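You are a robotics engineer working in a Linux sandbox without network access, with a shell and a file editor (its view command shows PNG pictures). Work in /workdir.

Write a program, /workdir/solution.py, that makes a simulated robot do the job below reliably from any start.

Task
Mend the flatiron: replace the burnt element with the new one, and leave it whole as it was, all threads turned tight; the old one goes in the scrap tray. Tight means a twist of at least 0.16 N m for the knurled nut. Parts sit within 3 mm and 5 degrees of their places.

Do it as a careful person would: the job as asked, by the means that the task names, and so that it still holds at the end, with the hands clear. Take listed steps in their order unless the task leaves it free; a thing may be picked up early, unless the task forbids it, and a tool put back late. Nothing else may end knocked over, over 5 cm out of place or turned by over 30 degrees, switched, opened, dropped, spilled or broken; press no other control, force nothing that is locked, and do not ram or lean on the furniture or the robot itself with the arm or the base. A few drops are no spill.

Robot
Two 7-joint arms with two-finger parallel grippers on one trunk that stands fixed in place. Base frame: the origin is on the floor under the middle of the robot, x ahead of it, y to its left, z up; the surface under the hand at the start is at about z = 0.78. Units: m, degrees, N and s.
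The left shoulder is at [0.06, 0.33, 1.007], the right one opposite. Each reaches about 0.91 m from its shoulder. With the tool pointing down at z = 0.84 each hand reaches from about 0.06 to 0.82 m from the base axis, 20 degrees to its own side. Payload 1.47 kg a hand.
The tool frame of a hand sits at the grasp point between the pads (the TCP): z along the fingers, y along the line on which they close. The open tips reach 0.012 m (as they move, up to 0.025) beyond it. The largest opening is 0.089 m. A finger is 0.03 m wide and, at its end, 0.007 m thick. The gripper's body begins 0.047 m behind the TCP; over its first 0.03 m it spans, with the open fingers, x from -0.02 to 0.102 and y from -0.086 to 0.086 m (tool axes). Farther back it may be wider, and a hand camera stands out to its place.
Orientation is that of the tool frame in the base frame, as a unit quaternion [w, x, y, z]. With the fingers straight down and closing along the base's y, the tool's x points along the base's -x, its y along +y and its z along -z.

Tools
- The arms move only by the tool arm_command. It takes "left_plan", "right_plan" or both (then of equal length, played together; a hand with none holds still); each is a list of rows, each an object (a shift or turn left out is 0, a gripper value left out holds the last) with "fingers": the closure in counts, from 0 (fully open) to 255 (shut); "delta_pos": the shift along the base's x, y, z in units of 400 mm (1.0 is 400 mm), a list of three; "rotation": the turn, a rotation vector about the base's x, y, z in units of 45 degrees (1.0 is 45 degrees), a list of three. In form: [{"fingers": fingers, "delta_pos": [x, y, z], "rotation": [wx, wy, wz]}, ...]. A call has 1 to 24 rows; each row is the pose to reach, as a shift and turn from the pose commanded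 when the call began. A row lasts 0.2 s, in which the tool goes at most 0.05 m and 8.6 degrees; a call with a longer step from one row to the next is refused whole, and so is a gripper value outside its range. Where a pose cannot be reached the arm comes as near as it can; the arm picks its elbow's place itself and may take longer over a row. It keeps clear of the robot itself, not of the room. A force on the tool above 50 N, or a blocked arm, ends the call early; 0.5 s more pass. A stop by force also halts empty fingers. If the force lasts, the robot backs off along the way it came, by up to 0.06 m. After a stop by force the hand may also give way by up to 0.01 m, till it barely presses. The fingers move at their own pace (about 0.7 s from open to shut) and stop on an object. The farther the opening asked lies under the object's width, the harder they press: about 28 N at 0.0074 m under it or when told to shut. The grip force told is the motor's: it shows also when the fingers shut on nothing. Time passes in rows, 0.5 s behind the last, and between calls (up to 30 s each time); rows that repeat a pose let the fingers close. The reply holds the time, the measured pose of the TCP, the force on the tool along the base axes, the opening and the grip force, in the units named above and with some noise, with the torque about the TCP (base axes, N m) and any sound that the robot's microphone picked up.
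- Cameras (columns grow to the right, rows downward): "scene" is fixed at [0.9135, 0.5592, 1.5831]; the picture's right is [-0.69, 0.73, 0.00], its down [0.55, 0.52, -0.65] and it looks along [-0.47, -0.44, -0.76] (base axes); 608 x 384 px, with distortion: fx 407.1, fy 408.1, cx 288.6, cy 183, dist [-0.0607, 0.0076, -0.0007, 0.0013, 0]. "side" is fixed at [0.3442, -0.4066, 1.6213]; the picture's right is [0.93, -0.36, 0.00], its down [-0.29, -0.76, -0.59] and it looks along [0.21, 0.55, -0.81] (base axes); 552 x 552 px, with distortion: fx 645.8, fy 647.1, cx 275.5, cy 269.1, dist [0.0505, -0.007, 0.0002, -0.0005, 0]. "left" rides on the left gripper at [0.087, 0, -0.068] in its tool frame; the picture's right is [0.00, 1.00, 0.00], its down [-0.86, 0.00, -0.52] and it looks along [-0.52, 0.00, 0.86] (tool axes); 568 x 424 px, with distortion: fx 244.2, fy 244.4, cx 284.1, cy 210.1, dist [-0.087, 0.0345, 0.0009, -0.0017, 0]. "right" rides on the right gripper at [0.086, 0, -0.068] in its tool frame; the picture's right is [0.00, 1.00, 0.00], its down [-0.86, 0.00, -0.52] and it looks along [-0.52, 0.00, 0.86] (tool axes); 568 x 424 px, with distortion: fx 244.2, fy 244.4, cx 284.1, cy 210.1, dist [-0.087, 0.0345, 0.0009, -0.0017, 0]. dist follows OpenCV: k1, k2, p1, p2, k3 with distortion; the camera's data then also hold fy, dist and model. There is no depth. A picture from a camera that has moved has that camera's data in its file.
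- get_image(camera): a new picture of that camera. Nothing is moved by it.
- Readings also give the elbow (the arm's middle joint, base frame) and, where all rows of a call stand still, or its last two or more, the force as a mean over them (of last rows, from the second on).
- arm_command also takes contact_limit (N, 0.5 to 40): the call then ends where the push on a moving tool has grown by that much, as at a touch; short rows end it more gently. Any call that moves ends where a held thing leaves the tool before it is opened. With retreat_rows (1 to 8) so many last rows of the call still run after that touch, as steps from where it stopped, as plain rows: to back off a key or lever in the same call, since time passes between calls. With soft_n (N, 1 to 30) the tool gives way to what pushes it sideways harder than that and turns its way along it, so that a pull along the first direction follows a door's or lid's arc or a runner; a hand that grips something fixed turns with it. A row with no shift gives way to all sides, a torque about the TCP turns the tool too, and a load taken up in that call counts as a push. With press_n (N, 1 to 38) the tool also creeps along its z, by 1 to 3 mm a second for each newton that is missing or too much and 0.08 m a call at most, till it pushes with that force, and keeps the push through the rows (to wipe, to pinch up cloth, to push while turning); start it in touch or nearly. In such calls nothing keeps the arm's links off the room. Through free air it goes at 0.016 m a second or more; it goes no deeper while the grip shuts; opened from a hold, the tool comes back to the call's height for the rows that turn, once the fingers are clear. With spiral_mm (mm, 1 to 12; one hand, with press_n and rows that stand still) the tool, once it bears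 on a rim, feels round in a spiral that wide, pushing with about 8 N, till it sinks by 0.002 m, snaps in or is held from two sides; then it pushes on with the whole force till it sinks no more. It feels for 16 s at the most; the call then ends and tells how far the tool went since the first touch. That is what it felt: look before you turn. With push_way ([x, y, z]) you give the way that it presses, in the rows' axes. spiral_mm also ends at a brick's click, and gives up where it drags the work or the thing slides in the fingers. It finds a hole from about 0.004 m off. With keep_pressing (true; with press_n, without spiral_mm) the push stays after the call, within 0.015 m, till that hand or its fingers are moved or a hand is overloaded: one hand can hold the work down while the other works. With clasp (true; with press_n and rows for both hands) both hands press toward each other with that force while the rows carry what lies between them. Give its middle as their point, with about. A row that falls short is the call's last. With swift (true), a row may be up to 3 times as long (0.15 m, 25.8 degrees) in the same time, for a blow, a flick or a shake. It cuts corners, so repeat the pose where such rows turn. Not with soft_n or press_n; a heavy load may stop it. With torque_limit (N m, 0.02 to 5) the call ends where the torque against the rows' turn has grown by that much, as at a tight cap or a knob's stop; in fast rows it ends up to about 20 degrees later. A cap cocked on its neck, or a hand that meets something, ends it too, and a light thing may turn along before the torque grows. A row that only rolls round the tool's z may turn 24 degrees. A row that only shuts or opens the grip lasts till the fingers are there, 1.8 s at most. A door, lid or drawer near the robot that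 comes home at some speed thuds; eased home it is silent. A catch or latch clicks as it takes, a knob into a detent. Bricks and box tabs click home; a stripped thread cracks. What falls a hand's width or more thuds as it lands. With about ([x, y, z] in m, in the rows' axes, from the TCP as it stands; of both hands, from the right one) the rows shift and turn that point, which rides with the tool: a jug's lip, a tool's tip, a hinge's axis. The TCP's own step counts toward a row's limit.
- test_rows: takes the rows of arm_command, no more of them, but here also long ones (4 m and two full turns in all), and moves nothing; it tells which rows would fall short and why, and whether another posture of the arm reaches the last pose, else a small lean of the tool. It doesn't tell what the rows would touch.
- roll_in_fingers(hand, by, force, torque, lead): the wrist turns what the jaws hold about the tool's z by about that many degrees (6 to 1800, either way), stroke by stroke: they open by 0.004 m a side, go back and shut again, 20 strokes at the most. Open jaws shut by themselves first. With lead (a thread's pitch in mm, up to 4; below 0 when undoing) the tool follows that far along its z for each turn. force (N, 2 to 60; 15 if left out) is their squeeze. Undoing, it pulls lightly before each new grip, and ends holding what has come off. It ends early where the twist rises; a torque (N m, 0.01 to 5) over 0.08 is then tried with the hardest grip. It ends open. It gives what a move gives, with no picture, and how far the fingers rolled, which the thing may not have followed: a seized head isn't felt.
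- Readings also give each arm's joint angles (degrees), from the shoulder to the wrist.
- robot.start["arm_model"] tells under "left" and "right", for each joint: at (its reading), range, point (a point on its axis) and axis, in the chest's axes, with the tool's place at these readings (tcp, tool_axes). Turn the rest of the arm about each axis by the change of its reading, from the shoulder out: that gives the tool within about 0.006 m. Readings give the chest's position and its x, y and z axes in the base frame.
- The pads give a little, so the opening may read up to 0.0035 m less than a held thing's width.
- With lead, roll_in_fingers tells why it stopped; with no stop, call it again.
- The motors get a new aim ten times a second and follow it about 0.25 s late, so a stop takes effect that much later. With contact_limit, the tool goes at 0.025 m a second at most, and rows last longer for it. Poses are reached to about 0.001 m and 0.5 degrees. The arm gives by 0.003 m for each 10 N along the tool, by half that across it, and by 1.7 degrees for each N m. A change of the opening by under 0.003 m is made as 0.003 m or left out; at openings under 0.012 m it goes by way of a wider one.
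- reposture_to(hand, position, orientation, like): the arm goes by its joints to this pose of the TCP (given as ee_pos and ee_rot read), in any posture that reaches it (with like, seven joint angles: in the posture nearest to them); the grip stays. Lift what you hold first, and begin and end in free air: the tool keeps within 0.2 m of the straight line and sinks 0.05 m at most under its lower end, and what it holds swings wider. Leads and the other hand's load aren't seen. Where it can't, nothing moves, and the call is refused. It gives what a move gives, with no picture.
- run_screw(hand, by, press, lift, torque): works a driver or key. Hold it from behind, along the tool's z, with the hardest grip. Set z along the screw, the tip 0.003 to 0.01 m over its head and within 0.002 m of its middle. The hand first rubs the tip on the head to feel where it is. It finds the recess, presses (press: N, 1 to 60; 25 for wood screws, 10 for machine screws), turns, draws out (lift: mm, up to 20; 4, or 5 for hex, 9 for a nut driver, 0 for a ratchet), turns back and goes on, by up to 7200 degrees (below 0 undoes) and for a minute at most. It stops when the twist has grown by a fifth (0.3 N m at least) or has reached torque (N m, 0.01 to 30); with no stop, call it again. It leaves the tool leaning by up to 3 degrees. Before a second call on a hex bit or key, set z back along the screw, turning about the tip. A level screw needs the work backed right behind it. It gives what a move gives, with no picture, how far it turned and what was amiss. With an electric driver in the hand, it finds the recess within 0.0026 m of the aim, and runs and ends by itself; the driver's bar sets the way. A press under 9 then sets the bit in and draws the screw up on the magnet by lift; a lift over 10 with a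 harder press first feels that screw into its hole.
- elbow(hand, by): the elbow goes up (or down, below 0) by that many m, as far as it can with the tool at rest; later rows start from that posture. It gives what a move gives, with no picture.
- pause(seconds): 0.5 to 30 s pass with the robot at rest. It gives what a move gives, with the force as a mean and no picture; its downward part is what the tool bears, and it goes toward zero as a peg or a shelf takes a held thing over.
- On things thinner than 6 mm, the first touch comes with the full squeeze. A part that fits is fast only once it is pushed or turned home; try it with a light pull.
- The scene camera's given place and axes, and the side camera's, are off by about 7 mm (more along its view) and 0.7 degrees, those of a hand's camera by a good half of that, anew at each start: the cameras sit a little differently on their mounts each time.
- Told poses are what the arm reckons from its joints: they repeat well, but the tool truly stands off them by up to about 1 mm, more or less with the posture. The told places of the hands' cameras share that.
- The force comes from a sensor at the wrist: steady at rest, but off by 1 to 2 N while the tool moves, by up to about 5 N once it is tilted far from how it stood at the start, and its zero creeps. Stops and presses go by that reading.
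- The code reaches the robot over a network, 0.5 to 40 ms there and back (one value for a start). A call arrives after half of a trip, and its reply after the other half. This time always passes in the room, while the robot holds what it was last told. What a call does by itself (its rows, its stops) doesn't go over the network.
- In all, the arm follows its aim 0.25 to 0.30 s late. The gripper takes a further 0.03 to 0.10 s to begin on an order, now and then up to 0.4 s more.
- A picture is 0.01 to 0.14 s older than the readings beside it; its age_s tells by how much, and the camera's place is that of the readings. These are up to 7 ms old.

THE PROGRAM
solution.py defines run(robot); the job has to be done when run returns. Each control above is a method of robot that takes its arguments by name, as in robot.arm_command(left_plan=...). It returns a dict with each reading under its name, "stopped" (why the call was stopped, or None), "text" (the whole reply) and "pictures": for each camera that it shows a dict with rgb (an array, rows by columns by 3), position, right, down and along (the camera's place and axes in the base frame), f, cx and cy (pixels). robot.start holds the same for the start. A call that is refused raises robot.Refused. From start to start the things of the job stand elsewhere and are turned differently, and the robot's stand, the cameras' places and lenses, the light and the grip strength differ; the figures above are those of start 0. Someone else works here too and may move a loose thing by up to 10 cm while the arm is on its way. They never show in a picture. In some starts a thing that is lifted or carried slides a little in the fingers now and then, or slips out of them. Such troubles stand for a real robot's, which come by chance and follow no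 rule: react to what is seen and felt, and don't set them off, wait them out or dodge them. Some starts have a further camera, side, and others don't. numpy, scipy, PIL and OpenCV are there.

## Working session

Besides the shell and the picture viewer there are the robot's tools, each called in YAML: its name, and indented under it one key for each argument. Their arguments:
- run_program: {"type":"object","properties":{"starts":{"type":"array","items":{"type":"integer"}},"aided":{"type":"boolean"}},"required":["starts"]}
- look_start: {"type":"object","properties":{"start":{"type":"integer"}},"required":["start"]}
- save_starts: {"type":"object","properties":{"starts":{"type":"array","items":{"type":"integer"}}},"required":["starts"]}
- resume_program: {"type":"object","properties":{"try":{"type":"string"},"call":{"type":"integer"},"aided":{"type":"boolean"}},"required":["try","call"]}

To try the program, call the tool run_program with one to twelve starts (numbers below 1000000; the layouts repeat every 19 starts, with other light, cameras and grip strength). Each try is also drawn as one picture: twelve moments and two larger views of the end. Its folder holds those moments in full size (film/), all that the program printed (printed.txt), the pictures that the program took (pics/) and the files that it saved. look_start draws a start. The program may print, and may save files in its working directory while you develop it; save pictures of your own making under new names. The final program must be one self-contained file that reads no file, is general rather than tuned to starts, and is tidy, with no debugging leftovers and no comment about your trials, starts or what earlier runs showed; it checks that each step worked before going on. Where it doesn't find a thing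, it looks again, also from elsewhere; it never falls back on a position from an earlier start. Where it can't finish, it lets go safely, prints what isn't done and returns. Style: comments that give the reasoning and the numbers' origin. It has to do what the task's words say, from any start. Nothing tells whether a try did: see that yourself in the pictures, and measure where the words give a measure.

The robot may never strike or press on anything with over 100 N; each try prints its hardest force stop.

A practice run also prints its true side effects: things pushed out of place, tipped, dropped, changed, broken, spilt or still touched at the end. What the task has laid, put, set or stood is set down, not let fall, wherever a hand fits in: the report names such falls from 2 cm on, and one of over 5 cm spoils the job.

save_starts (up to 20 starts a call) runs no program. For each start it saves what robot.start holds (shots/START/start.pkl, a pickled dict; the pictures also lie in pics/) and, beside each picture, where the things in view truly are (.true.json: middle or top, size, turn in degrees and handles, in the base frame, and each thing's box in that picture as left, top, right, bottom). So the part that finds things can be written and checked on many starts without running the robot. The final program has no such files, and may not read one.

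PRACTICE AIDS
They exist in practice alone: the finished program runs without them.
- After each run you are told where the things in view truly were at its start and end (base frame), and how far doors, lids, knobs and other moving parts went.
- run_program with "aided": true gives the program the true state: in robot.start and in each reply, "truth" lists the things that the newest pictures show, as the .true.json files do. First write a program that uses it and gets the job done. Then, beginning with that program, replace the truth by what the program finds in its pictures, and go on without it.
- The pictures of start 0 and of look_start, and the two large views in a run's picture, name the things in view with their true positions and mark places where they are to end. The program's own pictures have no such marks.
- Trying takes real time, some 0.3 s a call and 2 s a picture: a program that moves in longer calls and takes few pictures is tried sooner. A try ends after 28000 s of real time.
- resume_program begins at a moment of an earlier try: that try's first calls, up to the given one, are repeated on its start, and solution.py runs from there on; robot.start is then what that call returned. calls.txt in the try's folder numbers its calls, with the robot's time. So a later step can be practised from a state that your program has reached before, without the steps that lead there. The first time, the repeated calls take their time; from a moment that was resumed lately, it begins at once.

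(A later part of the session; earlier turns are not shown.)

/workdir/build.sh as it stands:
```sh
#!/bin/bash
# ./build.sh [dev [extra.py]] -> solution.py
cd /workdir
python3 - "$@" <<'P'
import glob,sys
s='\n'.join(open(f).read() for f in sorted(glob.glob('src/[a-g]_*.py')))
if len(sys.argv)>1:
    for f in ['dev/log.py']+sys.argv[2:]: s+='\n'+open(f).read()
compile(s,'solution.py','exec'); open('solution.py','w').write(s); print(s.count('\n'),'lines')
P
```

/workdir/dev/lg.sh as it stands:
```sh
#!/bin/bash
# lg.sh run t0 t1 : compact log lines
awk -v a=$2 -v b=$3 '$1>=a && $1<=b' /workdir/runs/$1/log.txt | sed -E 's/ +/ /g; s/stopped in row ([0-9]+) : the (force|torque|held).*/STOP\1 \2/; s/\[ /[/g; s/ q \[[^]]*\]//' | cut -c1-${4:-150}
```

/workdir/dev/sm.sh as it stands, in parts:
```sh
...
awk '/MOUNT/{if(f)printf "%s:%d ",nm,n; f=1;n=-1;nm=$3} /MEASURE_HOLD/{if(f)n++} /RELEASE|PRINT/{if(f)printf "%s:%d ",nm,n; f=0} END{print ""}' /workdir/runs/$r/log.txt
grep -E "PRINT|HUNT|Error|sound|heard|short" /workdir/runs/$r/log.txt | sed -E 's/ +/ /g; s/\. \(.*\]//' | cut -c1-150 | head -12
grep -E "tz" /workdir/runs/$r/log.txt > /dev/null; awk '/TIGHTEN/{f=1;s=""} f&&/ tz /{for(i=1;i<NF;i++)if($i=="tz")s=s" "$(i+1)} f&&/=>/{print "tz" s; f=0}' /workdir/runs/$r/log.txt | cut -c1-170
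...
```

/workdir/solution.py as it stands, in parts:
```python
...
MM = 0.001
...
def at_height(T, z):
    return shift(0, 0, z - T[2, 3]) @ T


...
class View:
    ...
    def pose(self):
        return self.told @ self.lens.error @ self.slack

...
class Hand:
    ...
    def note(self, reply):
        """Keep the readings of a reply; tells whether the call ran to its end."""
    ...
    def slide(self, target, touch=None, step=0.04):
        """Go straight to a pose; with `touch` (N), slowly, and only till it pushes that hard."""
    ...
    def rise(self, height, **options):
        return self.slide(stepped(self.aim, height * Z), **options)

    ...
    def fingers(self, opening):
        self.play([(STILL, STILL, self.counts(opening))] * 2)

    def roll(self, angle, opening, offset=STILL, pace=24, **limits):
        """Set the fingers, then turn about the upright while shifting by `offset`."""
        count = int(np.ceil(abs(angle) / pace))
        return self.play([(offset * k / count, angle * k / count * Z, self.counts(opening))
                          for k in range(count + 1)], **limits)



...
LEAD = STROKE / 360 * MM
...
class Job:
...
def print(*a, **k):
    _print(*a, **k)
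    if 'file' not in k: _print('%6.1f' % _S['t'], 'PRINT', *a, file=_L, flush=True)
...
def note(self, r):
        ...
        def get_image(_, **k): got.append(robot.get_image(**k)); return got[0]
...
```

```bash
cd /workdir; dev/lg.sh 019_start3 130 192 150 | grep -v "^.*GRASP"; echo; dev/lg.sh 019_start8 209 218 150
```

```text
 131.6 . (621.6 210.2 920.8 | 148.3 0.1 -0.0) lag [0.4 -0.4 0.2] F [0.7 -0.6 0.1] tz 0.0 op 25.8 27.8 
 135.4 . (620.8 210.5 921.0 | -172.2 0.1 -0.2) lag [-0.4 -0.1 0.4] F [0.8 -0.4 -0.4] tz 0.0 op 32.6 0.1 
 139.1 . (621.1 210.7 921.6 | 148.3 0.1 0.2) lag [-0.1 0.1 0.1] F [0.7 -0.1 -0.2] tz -0.01 op 25.5 27.6 
 141.1 . (621.1 210.2 931.2 | 148.1 0.2 0.2) lag [-0.1 -0.4 -0.3] F [0. -0.1 -1. ] tz 0.0 op 25.5 27.9 
 141.1 SCENARIO lift nut
 142.6 . (621.1 211.2 949.2 | 148.1 0.2 0.2) lag [-0.1 0.6 0.7] F [0.9 -0.1 -0.4] tz -0.01 op 25.5 27.9 
 143.7 . (621.3 211.2 963.8 | 148.2 0.2 0.2) lag [0.1 0.6 0.3] F [0.5 0. -0.3] tz 0.0 op 54.7 0.1 
 143.7 PRINT nut: INJECTED
 143.7 RELEASE
 143.7 RELEASE
 143.7 PICK nut
 143.7 UNSCREW nut
 144.7 . (621.2 211.0 985.3 | 148.1 0.2 0.2) lag [-0. 0.4 0.3] F [1.1 -0.3 -0.4] tz -0.01 op 54.7 0.0 
 151.4 . (621.0 210.3 985.2 | -171.9 -0.1 -0.0) lag [-0.2 -0.3 0.2] F [0.5 -0.5 0.1] tz 0.0 op 54.7 0.3 
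 152.5 . (621.5 210.4 950.5 | -171.7 -0.1 -0.0) lag [0.3 -0.2 0.5] F [0.3 -0.4 -0.1] tz -0.01 op 54.7 0.0 
 154.5 . (620.7 210.2 921.4 | -171.7 -0.1 -0.0) lag [-0.5 -0.4 0.1] F [0.8 0. -0.2] tz 0.01 op 54.7 0.1 
 155.8 . (621.1 210.5 921.7 | -171.7 -0.1 -0.0) lag [-0.1 -0.1 0.4] F [0.7 0. 0. ] tz -0.01 op 24.8 28.1 
 159.3 . (620.9 208.1 922.0 | 147.4 0.3 0.0) lag [-0.3 -2.5 -0.2] F [0.5 -3.2 -0.2] tz -0.32 op 25.5 28.2 
 160.7 . (620.1 210.3 922.3 | 148.0 -0.0 0.3) lag [-1.1 -0.3 -9.9] F [-2.1 -1.3 -0.3] tz -0.01 op 25.5 28.1 STOP4 force
 161.6 . (622.0 210.1 923.3 | 148.1 -0.0 -0.1) lag [0.8 -0.5 1.1] F [-3.1 -2.1 -0.3] tz 0.0 op 25.5 28.0 
 165.8 . (622.0 210.5 921.5 | -172.4 0.3 -0.3) lag [0.8 -0.1 -0.7] F [0.5 -0.1 -0.2] tz -0.01 op 32.3 0.0 
 169.7 . (622.0 210.3 922.7 | 148.0 0.2 -0.1) lag [0.8 -0.3 -0.4] F [-0.2 -0.8 -0.1] tz 0.0 op 24.8 27.8 
 171.7 . (622.8 211.3 932.8 | 147.8 0.2 -0.2) lag [1.6 0.7 -0.3] F [0.1 0. -0.7] tz -0.01 op 24.8 27.6 
 171.7 SCENARIO carry nut
 173.2 . (622.7 210.6 949.7 | 147.8 0.2 -0.2) lag [1.5 -0. 0.2] F [0.7 0. -0.7] tz 0.0 op 24.8 28.2 
 174.7 . (553.0 151.9 948.7 | 148.0 3.8 -0.0) lag [1.1 0.5 -0.8] F [0.3 -0.2 -0.8] tz 0.0 op 24.8 27.5 
 175.9 . (519.0 122.1 949.2 | 147.9 4.0 0.1) lag [1.4 -0.1 -0.3] F [0.3 -0.3 -0.1] tz -0.01 op 55.1 0.2 heard: thud
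 175.9 PRINT nut: INJECTED
 175.9 RELEASE
 175.9 RELEASE
 175.9 HUNT nut
 176.8 . (518.2 122.4 984.4 | 148.0 3.8 -0.4) lag [0.6 0.2 -0.6] F [0.5 -0.3 -0.5] tz 0.0 op 55.1 0.0 
 183.0 . (520.7 121.3 989.9 | -134.5 0.0 0.3) lag [0.1 0.2 -0.1] F [0.5 0.3 -0.6] tz 0.01 op 55.1 0.2 
 184.0 . (520.8 121.3 990.0 | -134.5 0.0 0.3) lag [0.2 0.2 0. ] F [0.4 0.1 -0.5] tz 0.01 op 55.1 0.0 
 184.0 look 10
 187.1 . (520.8 121.0 990.0 | -14.3 0.0 0.1) lag [0.2 -0.1 0. ] F [0.5 -0.7 0. ] tz -0.01 op 55.1 0.0 
 188.1 . (520.7 121.0 990.0 | -14.4 0.0 0.1) lag [0.1 -0.1 0. ] F [0.2 -0.5 -0.2] tz 0.0 op 55.1 0.2 
 188.1 look 11
 191.2 . (520.8 121.2 990.0 | 105.7 0.2 0.0) lag [0.2 0.1 0. ] F [0.1 -0.2 -0.1] tz 0.0 op 55.1 0.0 

 209.0 . (700.5 323.1 950.0 | -62.1 0.1 -0.1) lag [-0.2 -0.1 -0. ] F [0. 0.2 0.7] tz 0.01 op 54.7 0.1 
 209.0 look 17
 209.0 FIT nut [17] g1 score 0.67 tone 0.58 seen 89 (689.2 344.6 792.3 | 27.9 -0.1 88.5) ERR [0. 0.3 0.5] yaw 0.9 tilt 90
 209.0 PICK nut
 209.0 GRIP 139 (0.0 16.7 24.5 | -90.0 -60.0 0.0) -> (700.5 323.3 809.6 | -62.1 28.5 0.1)
 210.3 . (700.2 322.7 985.4 | -62.1 0.1 -0.1) lag [-0.5 -0.5 0.4] F [-0.1 -0.1 0.1] tz 0.0 op 54.7 0.0 
 211.5 . (668.2 323.9 985.1 | -61.8 28.2 0.2) lag [-0.3 0.3 0.1] F [0.4 0.3 0.6] tz 0.04 op 54.7 0.0 
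 212.6 . (678.0 323.6 949.7 | -62.0 28.4 -0.0) lag [-0.5 0.1 -0.3] F [0. -0.1 0.1] tz 0.0 op 54.7 0.1 
 212.6 GRASP nut
 217.6 . (698.0 324.4 853.7 | -62.1 28.2 0.0) lag [-2.5 1.1 14.1] F [-0.3 0.4 0.5] tz -0.03 op 54.7 0.0 STOP22 force
 217.6 PRINT nut: the fingers did not get round it
 217.6 RELEASE
```

```bash
cd /workdir; dev/lg.sh 019_start0 288 345 150 | grep -v "^.*GRASP"
```

```text
 290.6 . (537.9 130.7 921.6 | 137.4 0.1 -0.0) lag [0.1 0.1 -0. ] F [-0.3 -0.8 0.6] tz 0.01 op 25.1 28.0 
 292.6 . (537.9 130.8 931.6 | 137.3 0.1 0.1) lag [0.1 0.2 -0. ] F [-0.2 -0.3 -0.3] tz 0.01 op 25.1 28.1 
 292.6 SCENARIO lift nut
 294.1 . (538.1 130.9 948.5 | 137.3 0.1 0.1) lag [0.3 0.3 -0.2] F [0.2 -0.1 -0.9] tz -0.01 op 25.1 28.0 
 295.3 . (538.3 131.2 963.9 | 137.3 0.1 0.1) lag [0.5 0.6 0.2] F [0. 0. 0.4] tz 0.01 op 55.2 0.0 
 295.3 PRINT nut: INJECTED
 295.3 RELEASE
 295.3 RELEASE
 295.3 PICK nut
 295.3 UNSCREW nut
 296.3 . (537.6 131.2 985.2 | 137.3 0.1 0.1) lag [-0.2 0.6 0.2] F [0.1 0. -0.2] tz 0.0 op 55.2 0.1 
 303.2 . (537.8 130.9 985.2 | 177.4 -0.1 0.0) lag [0. 0.3 0.2] F [-0.1 -0.3 0.1] tz 0.01 op 55.2 0.0 
 304.4 . (537.7 130.6 949.4 | 177.4 -0.1 -0.1) lag [-0.1 -0. -0.6] F [-0.2 -0.2 0.3] tz 0.02 op 55.2 0.0 
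 306.3 . (538.1 130.5 921.2 | 177.4 -0.1 -0.1) lag [0.3 -0.1 -0.3] F [0.1 0.1 0.5] tz 0.01 op 55.2 0.1 
 307.7 . (538.0 130.1 921.4 | 177.4 -0.0 -0.1) lag [0.2 -0.5 -0.1] F [0.2 -1.3 0.4] tz 0.02 op 25.1 27.6 
 311.3 . (535.6 129.2 921.7 | 137.1 -0.3 0.2) lag [-2.2 -1.4 -0.7] F [-4.3 -0.3 -0.1] tz -0.26 op 24.8 28.0 
 313.2 . (538.0 130.3 932.0 | 137.4 -0.0 -0.1) lag [0.2 -0.3 -0.4] F [0. 0.1 -0.6] tz 0.0 op 24.8 28.2 
 313.2 SCENARIO heel nut
 314.8 . (538.0 130.4 949.2 | 137.4 -0.0 -0.1) lag [0.2 -0.2 -0.3] F [-0.2 -0.1 -0.8] tz 0.0 op 24.8 28.3 
 317.0 . (550.5 290.5 949.5 | 88.5 10.1 0.0) lag [-0.1 0.7 0. ] F [0. -0.2 -0.4] tz 0.02 op 24.8 28.3 
 321.5 . (550.7 289.6 850.6 | 88.5 10.1 0.0) lag [0.1 -0.2 -0.2] F [0.1 0. 0. ] tz 0.02 op 24.8 27.6 
 323.1 . (550.6 290.2 830.5 | 88.5 10.1 0.0) lag [0. 0.4 -0.6] F [-0.1 0.1 -0.3] tz 0.02 op 24.8 28.3 
 324.3 . (550.6 290.2 830.5 | 88.5 10.1 0.0) lag [0. 0.4 -0.6] F [0.1 -0.4 0.6] tz 0.01 op 55.2 0.1 
 324.3 PRINT nut: INJECTED
 324.3 RELEASE
 325.2 . (550.1 290.0 861.2 | 88.5 10.1 0.0) lag [-0.5 0.2 0.1] F [0.1 -0.2 -0.1] tz 0.0 op 55.2 0.0 
 326.6 . (550.4 290.1 950.4 | 88.5 9.9 0.0) lag [-0.2 0.3 0.4] F [0. 0.2 0. ] tz 0.01 op 55.2 0.0 
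 326.6 RELEASE
 326.6 HUNT nut
 327.6 . (550.1 289.7 985.1 | 88.5 9.9 0.0) lag [-0.5 -0.1 0.1] F [0. -0.3 0.1] tz 0.01 op 55.2 0.0 
 331.5 . (550.7 285.7 990.3 | -85.1 -0.1 0.1) lag [0.2 0.3 0.3] F [0.4 0. -0.1] tz 0.01 op 55.2 0.1 
 332.5 . (550.5 285.7 990.0 | -85.1 -0.2 0.1) lag [0. 0.3 0. ] F [0.2 -0.2 -0.1] tz 0.01 op 55.2 0.1 
 332.5 look 17
 335.7 . (550.5 286.1 990.1 | 34.7 -0.1 -0.1) lag [0. 0.7 0.1] F [0.1 -0.3 0. ] tz 0.0 op 55.2 0.1 
 336.7 . (550.5 286.0 990.0 | 34.7 -0.1 -0.1) lag [0. 0.6 0. ] F [0.5 -0.4 0. ] tz 0.0 op 55.2 0.0 
 336.7 look 18
 339.9 . (550.9 285.3 989.9 | 154.6 -0.0 -0.1) lag [0.4 -0.1 -0.1] F [-0.1 -0.3 -0.2] tz 0.01 op 55.2 0.0 
 340.9 . (550.8 285.2 989.8 | 154.6 -0.0 -0.1) lag [0.3 -0.2 -0.2] F [0.2 -0.5 0. ] tz 0.01 op 55.2 0.0 
 340.9 look 19
 340.9 FIT nut [17, 18, 19] g17 score 0.75 tone 0.76 seen 152 (550.4 274.8 783.5 | 88.4 1.7 -0.1) ERR [-0.6 -1. -0.5] yaw -5.5 tilt 0
 340.9 FIT nut [17, 18, 19] g1 score 0.74 tone 0.75 seen 155 (550.4 275.2 783.9 | 88.5 0.0 0.0) ERR [-0.6 -0.8 -0.1] yaw -5.5 tilt 0
 340.9 FIND nut
```

```bash
cd /workdir; grep -nE " (143.7|152.5|154.5|155.8) s" runs/019_start3/calls.txt; grep -E " (295.3|304.4|307.7) s" runs/019_start0/calls.txt; cp solution.py /tmp/sol_keep.py
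cat > /tmp/probe.py <<'P'
def run(robot):
    def tr(tag):
        r=robot.get_image(camera='left'); T=r['truth']; T=T['things'] if isinstance(T,dict) else T
        print(tag,[(u['name'][:8],np.round(np.array(u['centre'])*1000,1).tolist(),u['yaw'],u.get('tilt')) for u in T if 'nut' in u['name'] or 'base' in u['name']][:3])
    st=dict(robot.start); h=Hand.__new__(Hand); h.robot=robot; h.side='left'; h.empty=-1; h.note(st); h.aim=h.pose
    tr('start'); h.slide(at_height(h.aim,0.9216),4); h.fingers(0); print(h.opening); tr('gripped')
    for k in range(16):
        ok=h.roll(20,0,LEAD/16*Z,pace=10); print(k,ok,h.twist,end=' ')
        if k%2 or abs(h.twist)>.1: tr('')
        if abs(h.twist)>.2: break
    print(h.rise(10*MM,touch=6,step=2*MM), h.pose[2,3]); tr('pulled')
P
./build.sh; cat /tmp/probe.py >> solution.py
```

```text
52:52 143.7 s arm_command
55:55 152.5 s arm_command
56:56 154.5 s arm_command
57:57 155.8 s arm_command
115 295.3 s arm_command
118 304.4 s arm_command
120 307.7 s arm_command
1514 lines
```

resume_program:
  try: "019_start3"
  call: 55
  aided: true

```text
start 3: the program ran to its end; ended at 159 s after 8 calls; force stops 0; side effects: di nut0 is still touched; picture: runs/020_start3/film.png
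truly, at the start (base frame, m): flatiron base middle [0.607, 0.152, 0.843], turned -104.0 degrees; new element middle [0.554, 0.41, 0.798], turned 114.0 degrees; chrome hood middle [0.607, 0.152, 0.812], turned -104.0 degrees; red flatiron handle middle [0.612, 0.171, 0.853], turned -104.0 degrees; knurled nut middle [0.621, 0.21, 0.894], turned -104.0 degrees; knurled nut middle [0.598, 0.113, 0.894], turned -104.0 degrees; scrap top [0.538, -0.157, 0.784], turned -98.0 degrees; scrap tray middle [0.538, -0.157, 0.791], turned -98.0 degrees; grey silicone mat middle [0.607, 0.152, 0.782], turned -104.0 degrees; element rest middle [0.621, 0.443, 0.788], turned -73.0 degrees
truly, at the end (base frame, m): flatiron base middle [0.607, 0.153, 0.843], turned -103.0 degrees; new element middle [0.554, 0.41, 0.798], turned 114.0 degrees; chrome hood middle [0.607, 0.153, 0.812], turned -103.0 degrees; red flatiron handle middle [0.612, 0.171, 0.853], turned -103.0 degrees; knurled nut middle [0.621, 0.211, 0.91], turned -24.0 degrees; knurled nut middle [0.598, 0.113, 0.894], turned -103.0 degrees; scrap top [0.538, -0.157, 0.784], turned -98.0 degrees; grey silicone mat middle [0.607, 0.152, 0.782], turned -104.0 degrees; flatiron leaflet middle [0.87, 0.217, 0.913], turned -78.0 degrees; element rest middle [0.621, 0.443, 0.788], turned -73.0 degrees; plastic cup middle [0.78, 0.52, 0.83], turned -90.0 degrees; scrap tray middle [0.538, -0.157, 0.791], turned -98.0 degrees
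start [('flatiron', [607.0, 153.0, 843.0], -103.0, 0), ('knurled ', [621.0, 210.0, 900.0], -25.0, 0), ('knurled ', [598.0, 113.0, 894.0], -103.0, 0)]
0.0248
gripped [('flatiron', [607.0, 153.0, 843.0], -103.0, 0), ('knurled ', [621.0, 210.0, 900.0], -26.0, 0), ('knurled ', [598.0, 113.0, 894.0], -103.0, 0)]
0 True -0.24  [('flatiron', [607.0, 153.0, 843.0], -103.0, 0), ('knurled ', [621.0, 210.0, 900.0], -24.0, 0), ('knurled ', [598.0, 113.0, 894.0], -103.0, 0)]
True 0.9318
pulled [('flatiron', [607.0, 153.0, 843.0], -103.0, 0), ('knurled ', [621.0, 211.0, 910.0], -24.0, 0), ('knurled ', [598.0, 113.0, 894.0], -103.0, 0)]
```

```bash
cd /workdir; for s in 9 12 14 16 0; do echo == $s; grep -E "SCENARIO|FIT handle|GRIP|PRINT|HUNT|STOP|stopped|LAY" runs/019_start$s/log.txt | sed -E 's/ +/ /g;s/ q \[[^]]*\]//' | awk '/SCENARIO topple/{f=1} f' | head -$([ $s = 16 ] && echo 45 || echo 14) | cut -c1-150; done
```

```text
== 9
 431.3 SCENARIO topple handle
 449.2 . (643.4 311.7 874.8 | 110.2 -0.1 28.2) lag [-3.9 0.5 11.1] F [-0.3 -1. -1.9] tz -0.03 op 24.1 27.7 stopped in row 4 : the force on the tool ch
 450.6 PRINT handle: INJECTED
 452.8 HUNT handle
 467.4 FIT handle [32, 33, 34] g17 score 0.59 tone 0.76 seen 773 (617.7 319.2 781.8 | 110.9 2.0 -1.1) ERR [ 0. 1.2 -0.9] yaw -0.0 tilt 2
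 467.4 FIT handle [32, 33, 34] g1 score 0.51 tone 0.75 seen 773 (616.2 319.8 784.0 | 111.0 0.0 0.0) ERR [-0.4 1. 1. ] yaw 0.0 tilt 2
 482.3 FIT handle [35] g1 score 0.66 tone 0.14 seen 229 (616.1 319.9 784.1 | 110.9 0.4 -0.2) ERR [-0.7 1.2 1.1] yaw -0.1 tilt 2
 482.3 FIT handle [35] g1 score 0.65 tone 0.14 seen 229 (615.9 320.0 784.0 | 110.9 0.0 0.0) ERR [-0.8 1.2 1. ] yaw -0.1 tilt 2
 495.8 FIT handle [36] g1 score 0.65 tone 0.07 seen 221 (653.5 306.1 920.8 | 110.1 2.1 -0.6) ERR [-1. 0.3 1.1] yaw 0.1 tilt 3
 495.8 LAY
 504.7 . (653.7 307.2 855.5 | 110.1 -2.2 0.6) lag [0.6 0.3 9. ] F [-0.5 -0.5 0.8] tz 0.02 op 24.1 28.0 stopped in row 5 : the force on the tool change
 505.9 . (653.2 307.3 855.5 | 110.1 -2.2 0.6) lag [-0.5 0.1 9. ] F [-0.2 -0.7 1.1] tz 0.01 op 24.1 27.5 stopped in row 3 : the force on the tool chang
 511.2 FIT handle [37] g1 score 0.76 tone 0.09 seen 230 (653.3 308.0 780.9 | 110.0 -0.1 -0.2) ERR [-0.5 -0. 0.9] yaw 0.0 tilt 0
 511.2 FIT handle [37] g1 score 0.76 tone 0.08 seen 229 (653.2 307.6 780.0 | 110.0 0.0 0.0) ERR [-0.5 -0.3 0. ] yaw 0.0 tilt 0
== 12
 383.6 SCENARIO topple handle
 398.6 PRINT handle: INJECTED
 400.7 HUNT handle
 413.5 FIT handle [24, 25, 26] g17 score 0.65 tone 0.29 seen 764 (492.9 108.0 793.3 | -100.5 -0.1 90.5) ERR [ 0.2 -0.4 -0. ] yaw -0.3 tilt 90
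 413.5 GRIP 12 (50.0 16.7 32.5 | -90.0 -60.0 -0.0) -> (451.7 64.7 809.8 | 169.6 30.5 0.1)
 430.7 FIT handle [27] g1 score 0.60 tone 0.32 seen 277 (493.0 107.6 793.1 | -100.4 0.2 90.4) ERR [ 0.3 -0.7 -0.1] yaw -0.6 tilt 90
 430.7 GRIP 12 (50.0 16.7 32.5 | -90.0 -60.0 -0.0) -> (451.9 64.3 809.3 | 169.5 30.4 -0.2)
 457.5 FIT handle [28] g1 score 0.66 tone 0.14 seen 202 (471.9 -97.8 965.0 | 90.1 0.1 -0.7) ERR [-1.6 -1.3 1. ] yaw 0.1 tilt 0
 457.5 LAY
 468.1 . (457.5 -47.2 812.1 | -0.1 -59.7 -0.1) lag [0.3 0.1 8.7] F [ 0. -0.4 0.2] tz 0.01 op 25.9 27.5 stopped in row 5 : the force on the tool change
 469.2 . (457.5 -47.2 812.1 | -0.1 -59.7 -0.1) lag [0. 0. 8.7] F [ 0.3 -0.4 0.7] tz 0.01 op 25.9 28.0 stopped in row 3 : the force on the tool changed
 479.5 FIT handle [29] g1 score 0.73 tone 0.12 seen 229 (474.7 -96.4 780.9 | 90.4 0.1 -0.2) ERR [-0.4 -0.9 0.9] yaw 0.4 tilt 0
 479.5 FIT handle [29] g1 score 0.73 tone 0.13 seen 229 (474.4 -96.4 780.0 | 90.4 0.0 0.0) ERR [-0.5 -0.9 0. ] yaw 0.4 tilt 0
 479.5 PRINT The flatiron is mended, and the burnt element is in the scrap tray.
== 14
 365.4 SCENARIO topple handle
 380.0 PRINT handle: INJECTED
 381.4 HUNT handle
 393.5 FIT handle [24, 25, 26] g17 score 0.72 tone 0.54 seen 782 (444.2 187.0 779.9 | -91.0 -0.1 -0.2) ERR [ 0.5 -0.4 -0.1] yaw -0.0 tilt 0
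 393.5 FIT handle [24, 25, 26] g1 score 0.72 tone 0.55 seen 781 (444.4 187.2 780.0 | -91.0 0.0 0.0) ERR [ 0.6 -0.3 0. ] yaw -0.0 tilt 0
 410.6 FIT handle [27] g1 score 0.67 tone 0.46 seen 231 (444.3 187.2 780.2 | -91.0 -0.0 0.0) ERR [ 0.4 -0.3 0.2] yaw 0.0 tilt 0
 410.6 FIT handle [27] g1 score 0.67 tone 0.46 seen 231 (444.2 187.3 780.0 | -91.0 0.0 0.0) ERR [ 0.4 -0.2 0. ] yaw 0.0 tilt 0
 423.4 FIT handle [28] g1 score 0.68 tone 0.30 seen 214 (465.2 194.5 922.6 | -90.1 0.1 0.1) ERR [ 0.1 -0.1 0.6] yaw -0.1 tilt 0
 423.4 LAY
 432.2 . (465.8 195.5 854.0 | -89.8 0.0 0.0) lag [ 0.7 -0. 8.6] F [-0.4 0. 1. ] tz 0.02 op 24.0 27.6 stopped in row 5 : the force on the tool changed 
 433.1 . (465.7 195.5 854.0 | -89.8 0.0 0.0) lag [-0.1 0. 8.6] F [-0.1 0.2 0.4] tz 0.01 op 24.0 28.2 stopped in row 2 : the force on the tool changed 
 438.6 FIT handle [29] g1 score 0.68 tone 0.41 seen 230 (465.8 195.2 780.6 | -90.1 0.1 0.2) ERR [-0.3 -0.3 0.6] yaw -0.1 tilt 0
 438.6 FIT handle [29] g1 score 0.68 tone 0.40 seen 230 (465.6 195.3 780.0 | -90.1 0.0 0.0) ERR [-0.4 -0.2 0. ] yaw -0.1 tilt 0
 438.6 PRINT The flatiron is mended, and the burnt element is in the scrap tray.
== 16
 428.1 SCENARIO topple handle
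 442.8 PRINT handle: INJECTED
 444.9 HUNT handle
 457.2 FIT handle [24, 25, 26] g17 score 0.77 tone 0.47 seen 697 (573.7 112.8 794.1 | -96.6 -0.1 -91.6) ERR [-0.4 -0.8 0.1] yaw 0.3 tilt 90
 457.2 GRIP 11 (50.0 -16.7 32.5 | 90.0 -60.0 0.0) -> (600.7 59.4 810.0 | -6.7 31.6 -0.1)
 472.6 FIT handle [27] g1 score 0.67 tone 0.21 seen 277 (573.9 112.7 792.8 | -96.8 1.1 -91.4) ERR [-0.3 -1. -0.9] yaw 1.3 tilt 90
 472.6 GRIP 11 (50.0 -16.7 32.5 | 90.0 -60.0 0.0) -> (600.6 58.9 807.7 | -6.2 31.4 1.2)
 484.2 PRINT handle: the fingers did not get round it
 486.7 HUNT handle
 500.3 FIT handle [28, 29, 30] g17 score 0.43 tone 0.79 seen 761 (574.0 124.4 797.9 | 83.1 -1.9 90.0) ERR [-2.4 -8.2 4.6] yaw -177.9 tilt 90
 522.1 FIT handle [28, 29, 30, 31, 32] g17 score 0.62 tone 0.48 seen 1245 (572.9 113.6 792.6 | -98.2 0.7 -89.3) ERR [-1.1 -1. 0.2] yaw -0.5 tilt 90
 522.1 GRIP 11 (50.0 -16.7 32.5 | 90.0 -60.0 0.0) -> (597.7 59.3 809.1 | -7.8 29.3 0.8)
 558.4 FIT handle [33] g1 score 0.59 tone 0.22 seen 278 (573.1 113.4 790.8 | -97.8 2.8 -89.3) ERR [-1. -1. -1.3] yaw 2.0 tilt 90
 558.4 GRIP 11 (50.0 -16.7 32.5 | 90.0 -60.0 0.0) -> (598.2 58.7 805.4 | -6.2 29.2 3.2)
 570.3 PRINT handle: the fingers did not get round it
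 573.0 HUNT handle
 586.1 FIT handle [34, 35, 36] g17 score 0.66 tone 0.37 seen 761 (573.6 112.5 793.1 | -95.9 0.3 -89.6) ERR [-0.6 -0.6 0.4] yaw 1.5 tilt 90
 586.1 GRIP 11 (50.0 -16.7 32.5 | 90.0 -60.0 0.0) -> (600.7 59.3 809.7 | -5.7 29.6 0.4)
 601.7 FIT handle [37] g1 score 0.64 tone 0.21 seen 277 (573.8 112.6 792.1 | -96.6 0.5 -89.8) ERR [-0.3 -0.9 -0.7] yaw 1.0 tilt 90
 601.7 GRIP 11 (50.0 -16.7 32.5 | 90.0 -60.0 0.0) -> (600.3 59.1 808.4 | -6.3 29.8 0.6)
 613.2 PRINT handle: the fingers did not get round it
 616.4 HUNT handle
 630.7 FIT handle [38, 39, 40] g17 score 0.44 tone 0.88 seen 667 (570.0 113.5 794.5 | -96.7 -0.4 -92.4) ERR [-4.2 -0.2 -0.1] yaw -0.2 tilt 90
 652.3 FIT handle [38, 39, 40, 41, 42] g17 score 0.79 tone 0.21 seen 949 (574.0 112.7 793.8 | -96.4 0.2 -91.1) ERR [-0.2 -0.8 0.2] yaw 0.8 tilt 90
 652.3 GRIP 11 (50.0 -16.7 32.5 | 90.0 -60.0 0.0) -> (601.0 59.3 809.7 | -6.3 31.1 0.2)
 689.1 FIT handle [43] g1 score 0.67 tone 0.22 seen 277 (573.9 112.7 792.7 | -96.7 0.7 -91.0) ERR [-0.2 -0.9 -0.8] yaw 1.0 tilt 90
 689.1 GRIP 11 (50.0 -16.7 32.5 | 90.0 -60.0 0.0) -> (600.6 59.0 808.2 | -6.3 31.0 0.9)
 700.6 PRINT handle: the fingers did not get round it
 703.2 HUNT handle
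 716.9 FIT handle [44, 45, 46] g17 score 0.44 tone 0.75 seen 761 (574.0 124.4 797.9 | 83.1 -1.8 90.1) ERR [-2.4 -8.2 4.5] yaw -178.1 tilt 90
 738.5 FIT handle [44, 45, 46, 47, 48] g17 score 0.40 tone 0.89 seen 1239 (569.1 113.6 794.0 | -96.8 -0.2 -91.5) ERR [-5. -0.2 0. ] yaw -0.1 tilt 90
 738.5 GRIP 11 (50.0 -16.7 32.5 | 90.0 -60.0 0.0) -> (595.9 60.1 809.9 | -7.0 31.5 -0.3)
 774.6 FIT handle [49] g1 score 0.57 tone 0.70 seen 279 (570.6 113.3 789.5 | -97.6 5.3 -92.0) ERR [-3.5 -0.9 -3.8] yaw 4.8 tilt 90
 774.6 GRIP 11 (50.0 -16.7 32.5 | 90.0 -60.0 0.0) -> (596.5 58.1 800.4 | -4.4 31.8 6.2)
 786.5 PRINT handle: the fingers did not get round it
 789.5 HUNT handle
 802.5 FIT handle [50, 51, 52] g17 score 0.55 tone 0.54 seen 766 (573.1 112.2 792.8 | -95.0 0.8 -88.7) ERR [-1.2 -0.4 0.7] yaw 2.8 tilt 90
 802.5 GRIP 11 (50.0 -16.7 32.5 | 90.0 -60.0 0.0) -> (600.7 59.4 809.5 | -4.6 28.7 0.9)
 819.3 FIT handle [53] g1 score 0.66 tone 0.20 seen 277 (573.8 112.5 791.5 | -96.5 0.2 -88.7) ERR [-0.4 -1. -0.7] yaw 0.7 tilt 90
 819.3 GRIP 11 (50.0 -16.7 32.5 | 90.0 -60.0 0.0) -> (600.0 59.1 808.7 | -6.4 28.7 0.2)
 853.4 FIT handle [54] g1 score 0.63 tone 0.60 seen 202 (411.1 -81.8 935.4 | -90.4 0.3 -0.6) ERR [-0.4 -0.5 -0.5] yaw 0.6 tilt 2
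 853.4 LAY
 861.9 . (394.8 -131.3 810.5 | 0.7 -60.9 -0.9) lag [-1. 1. -5.1] F [-0.3 0.3 -1.1] tz -0.05 op 26.0 28.4 stopped in row 10 : the force on the tool cha
 873.3 FIT handle [55] g1 score 0.73 tone 0.66 seen 230 (411.9 -81.7 780.2 | -90.6 -0.0 0.2) ERR [-0.1 -0.2 0.2] yaw 0.4 tilt 0
 873.3 FIT handle [55] g1 score 0.73 tone 0.65 seen 229 (411.7 -81.6 780.0 | -90.6 0.0 0.0) ERR [-0.2 -0.1 0. ] yaw 0.4 tilt 0
== 0
 410.2 SCENARIO topple handle
 425.8 . (436.1 30.4 875.7 | -89.7 0.3 -28.6) lag [-0.8 0.4 12. ] F [-1.9 0.3 -0.2] tz 0.01 op 23.9 27.9 stopped in row 3 : the force on the tool chan
 427.2 PRINT handle: INJECTED
 428.4 HUNT handle
 441.2 FIT handle [25, 26, 27] g17 score 0.27 tone 0.68 seen 622 (542.3 -72.0 796.2 | 176.0 -0.6 90.0) ERR [135.2 -88.7 -19.9] yaw -109.3 tilt 37
 461.8 FIT handle [25, 26, 27, 28, 29] g17 score 0.34 tone 0.51 seen 1179 (543.3 -176.7 796.7 | -88.9 3.5 93.4) ERR [ 89.2 -218.8 -20.8] yaw -18.6 til
 461.8 GRIP 12 (50.0 16.7 32.5 | -90.0 -60.0 -0.0) -> (510.8 -228.2 808.4 | 178.8 33.4 -4.2)
 495.8 FIT handle [30] g1 score 0.28 tone 0.36 seen 283 (543.1 -175.3 793.7 | -89.2 8.9 93.5) ERR [ 89. -217.1 -22.9] yaw -24.6 tilt 37
 495.8 FIT handle [30] g4 score 0.28 tone 0.36 seen 283 (543.1 -175.3 793.7 | -89.3 8.7 93.5) ERR [ 89. -217. -23.] yaw -24.5 tilt 37
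 495.8 HUNT handle
 509.8 FIT handle [31, 32, 33] g17 score 0.27 tone 0.76 seen 754 (549.5 -175.4 793.3 | -92.0 -2.0 92.0) ERR [ 95.9 -215.8 -24.2] yaw -15.9 tilt 37
 532.3 FIT handle [31, 32, 33, 34, 35] g17 score 0.33 tone 0.53 seen 1044 (542.0 -175.1 794.7 | -92.0 -0.5 91.5) ERR [ 88.4 -215.3 -22.3] yaw -17.5 ti
 532.3 GRIP 12 (50.0 16.7 32.5 | -90.0 -60.0 -0.0) -> (507.3 -223.7 810.9 | 178.3 31.5 0.6)
 566.3 FIT handle [36] g1 score 0.29 tone 0.42 seen 278 (542.6 -174.8 793.0 | -92.3 -1.9 91.4) ERR [ 89. -214.9 -24.2] yaw -16.4 tilt 37
```

```bash
cd /workdir; for s in 7; do echo == $s; grep -E "SCENARIO|FIT nut|GRIP|PRINT|HUNT|heard" runs/019_start$s/log.txt | sed -E 's/ +/ /g;s/ q \[[^]]*\]//' | awk '/SCENARIO/{f=1} f' | head -32 | cut -c1-150; done
```

```text
== 7
 139.0 SCENARIO rim nut
 154.3 PRINT nut: INJECTED
 157.8 HUNT nut
 173.4 FIT nut [10, 11, 12] g17 score 0.79 tone 0.72 seen 262 (496.2 29.2 781.3 | -14.6 -0.7 0.8) ERR [0.1 0.2 1.3] yaw -16.6 tilt 180
 173.4 FIT nut [10, 11, 12] g1 score 0.78 tone 0.72 seen 263 (495.9 29.1 780.0 | -14.6 0.0 0.0) ERR [-0.1 0.1 0. ] yaw -16.6 tilt 180
 183.1 FIT nut [13] g1 score 0.83 tone 0.76 seen 86 (495.7 29.2 780.0 | -14.6 -0.1 -0.0) ERR [-0.3 0.2 0. ] yaw -16.6 tilt 180
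 183.1 FIT nut [13] g1 score 0.83 tone 0.76 seen 86 (495.6 29.2 780.0 | -14.6 0.0 0.0) ERR [-0.4 0.2 0. ] yaw -16.6 tilt 180
 191.9 SCENARIO rim nut
 205.7 PRINT nut: INJECTED
 206.8 . (485.4 75.3 839.7 | -54.2 -67.9 -0.7) lag [-0.1 -0.2 -0.3] F [0.2 0.7 0. ] tz -0.09 op 54.8 0.1 heard: thud
 209.1 HUNT nut
 222.3 FIT nut [14, 15, 16] g17 score 0.55 tone 0.50 seen 121 (622.3 63.8 820.2 | -54.6 1.3 4.0) ERR [ 0. -0.5 -67.8] yaw 19.3 tilt 0
 232.7 FIT nut [17] g1 score 0.41 tone 0.50 seen 41 (623.0 63.8 820.2 | -54.6 1.3 4.0) ERR [ 0.8 -0.6 -67.8] yaw 19.3 tilt 0
 232.7 FIT nut [17] g4 score 0.41 tone 0.50 seen 41 (623.0 63.8 820.2 | -54.6 1.3 4.0) ERR [ 0.8 -0.6 -67.8] yaw 19.3 tilt 0
 238.9 PRINT nut: the fingers did not get round it
 240.2 HUNT nut
 253.5 FIT nut [18, 19, 20] g17 score 0.84 tone 0.50 seen 40 (623.8 64.8 807.8 | -54.7 0.7 5.9) ERR [ 1.3 0.3 -80.2] yaw 19.3 tilt 0
 253.5 GRIP 3 (0.0 0.0 27.5 | 30.0 0.0 0.0) -> (621.7 62.9 835.2 | -24.8 -2.4 5.5)
 262.1 FIT nut [21] g1 score 0.73 tone 0.50 seen 19 (623.8 64.7 807.8 | -54.7 0.7 5.9) ERR [ 1.4 0.3 -80.2] yaw 19.3 tilt 0
 262.1 FIT nut [21] g4 score 0.77 tone 0.50 seen 17 (623.8 64.7 807.8 | -54.7 0.7 5.9) ERR [ 1.4 0.3 -80.2] yaw 19.3 tilt 0
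 262.1 HUNT nut
 275.6 FIT nut [22, 23, 24] g17 score 0.92 tone 0.50 seen 20 (623.5 65.2 807.3 | -54.6 0.8 5.9) ERR [ 1. 0.7 -80.7] yaw 19.3 tilt 0
 275.6 GRIP 3 (0.0 0.0 27.5 | 30.0 0.0 0.0) -> (621.4 63.2 834.7 | -24.8 -2.2 5.5)
 283.9 FIT nut [25] g1 score 0.79 tone 0.50 seen 12 (623.7 64.9 807.4 | -54.6 0.8 5.9) ERR [ 1.2 0.4 -80.6] yaw 19.3 tilt 0
 283.9 FIT nut [25] g4 score 0.84 tone 0.50 seen 10 (539.3 98.2 782.0 | -54.7 0.0 0.0) ERR [ -82.7 34.2 -106. ] yaw 19.3 tilt 0
 283.9 FIT nut [25] g1 score 0.87 tone 0.50 seen 10 (540.9 100.1 784.0 | -54.7 0.0 0.0) ERR [ -81.1 36.1 -104. ] yaw 19.3 tilt 0
 283.9 HUNT nut
 297.2 FIT nut [26, 27, 28] g17 score 0.82 tone 0.50 seen 41 (623.1 64.7 807.4 | -54.5 2.2 3.7) ERR [ 0.9 0.3 -80.6] yaw 19.4 tilt 0
 297.2 GRIP 3 (0.0 0.0 27.5 | 30.0 0.0 0.0) -> (622.2 62.8 834.8 | -24.6 0.1 4.3)
 306.2 FIT nut [29] g1 score 0.86 tone 0.50 seen 15 (623.3 64.8 807.4 | -54.5 2.2 3.7) ERR [ 1.1 0.4 -80.6] yaw 19.4 tilt 0
 306.2 FIT nut [29] g4 score 0.86 tone 0.50 seen 15 (623.3 64.8 807.4 | -54.5 2.2 3.7) ERR [ 1.1 0.4 -80.6] yaw 19.4 tilt 0
 306.2 HUNT nut
```

```bash
cd /workdir; ls; wc -l src/*; cat build.sh
```

```text
build.sh
dev
pics
runs
shots
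solution.py
src
start0
v
   85 src/a_geom.py
  112 src/b_shape.py
   92 src/c_parts.py
  281 src/d_vision.py
  171 src/e_hand.py
  133 src/f_table.py
  634 src/g_job.py
 1508 total
#!/bin/bash
# ./build.sh [dev [extra.py]] -> solution.py
cd /workdir
python3 - "$@" <<'P'
import glob,sys
s='\n'.join(open(f).read() for f in sorted(glob.glob('src/[a-g]_*.py')))
if len(sys.argv)>1:
    for f in ['dev/log.py']+sys.argv[2:]: s+='\n'+open(f).read()
compile(s,'solution.py','exec'); open('solution.py','w').write(s); print(s.count('\n'),'lines')
P
```

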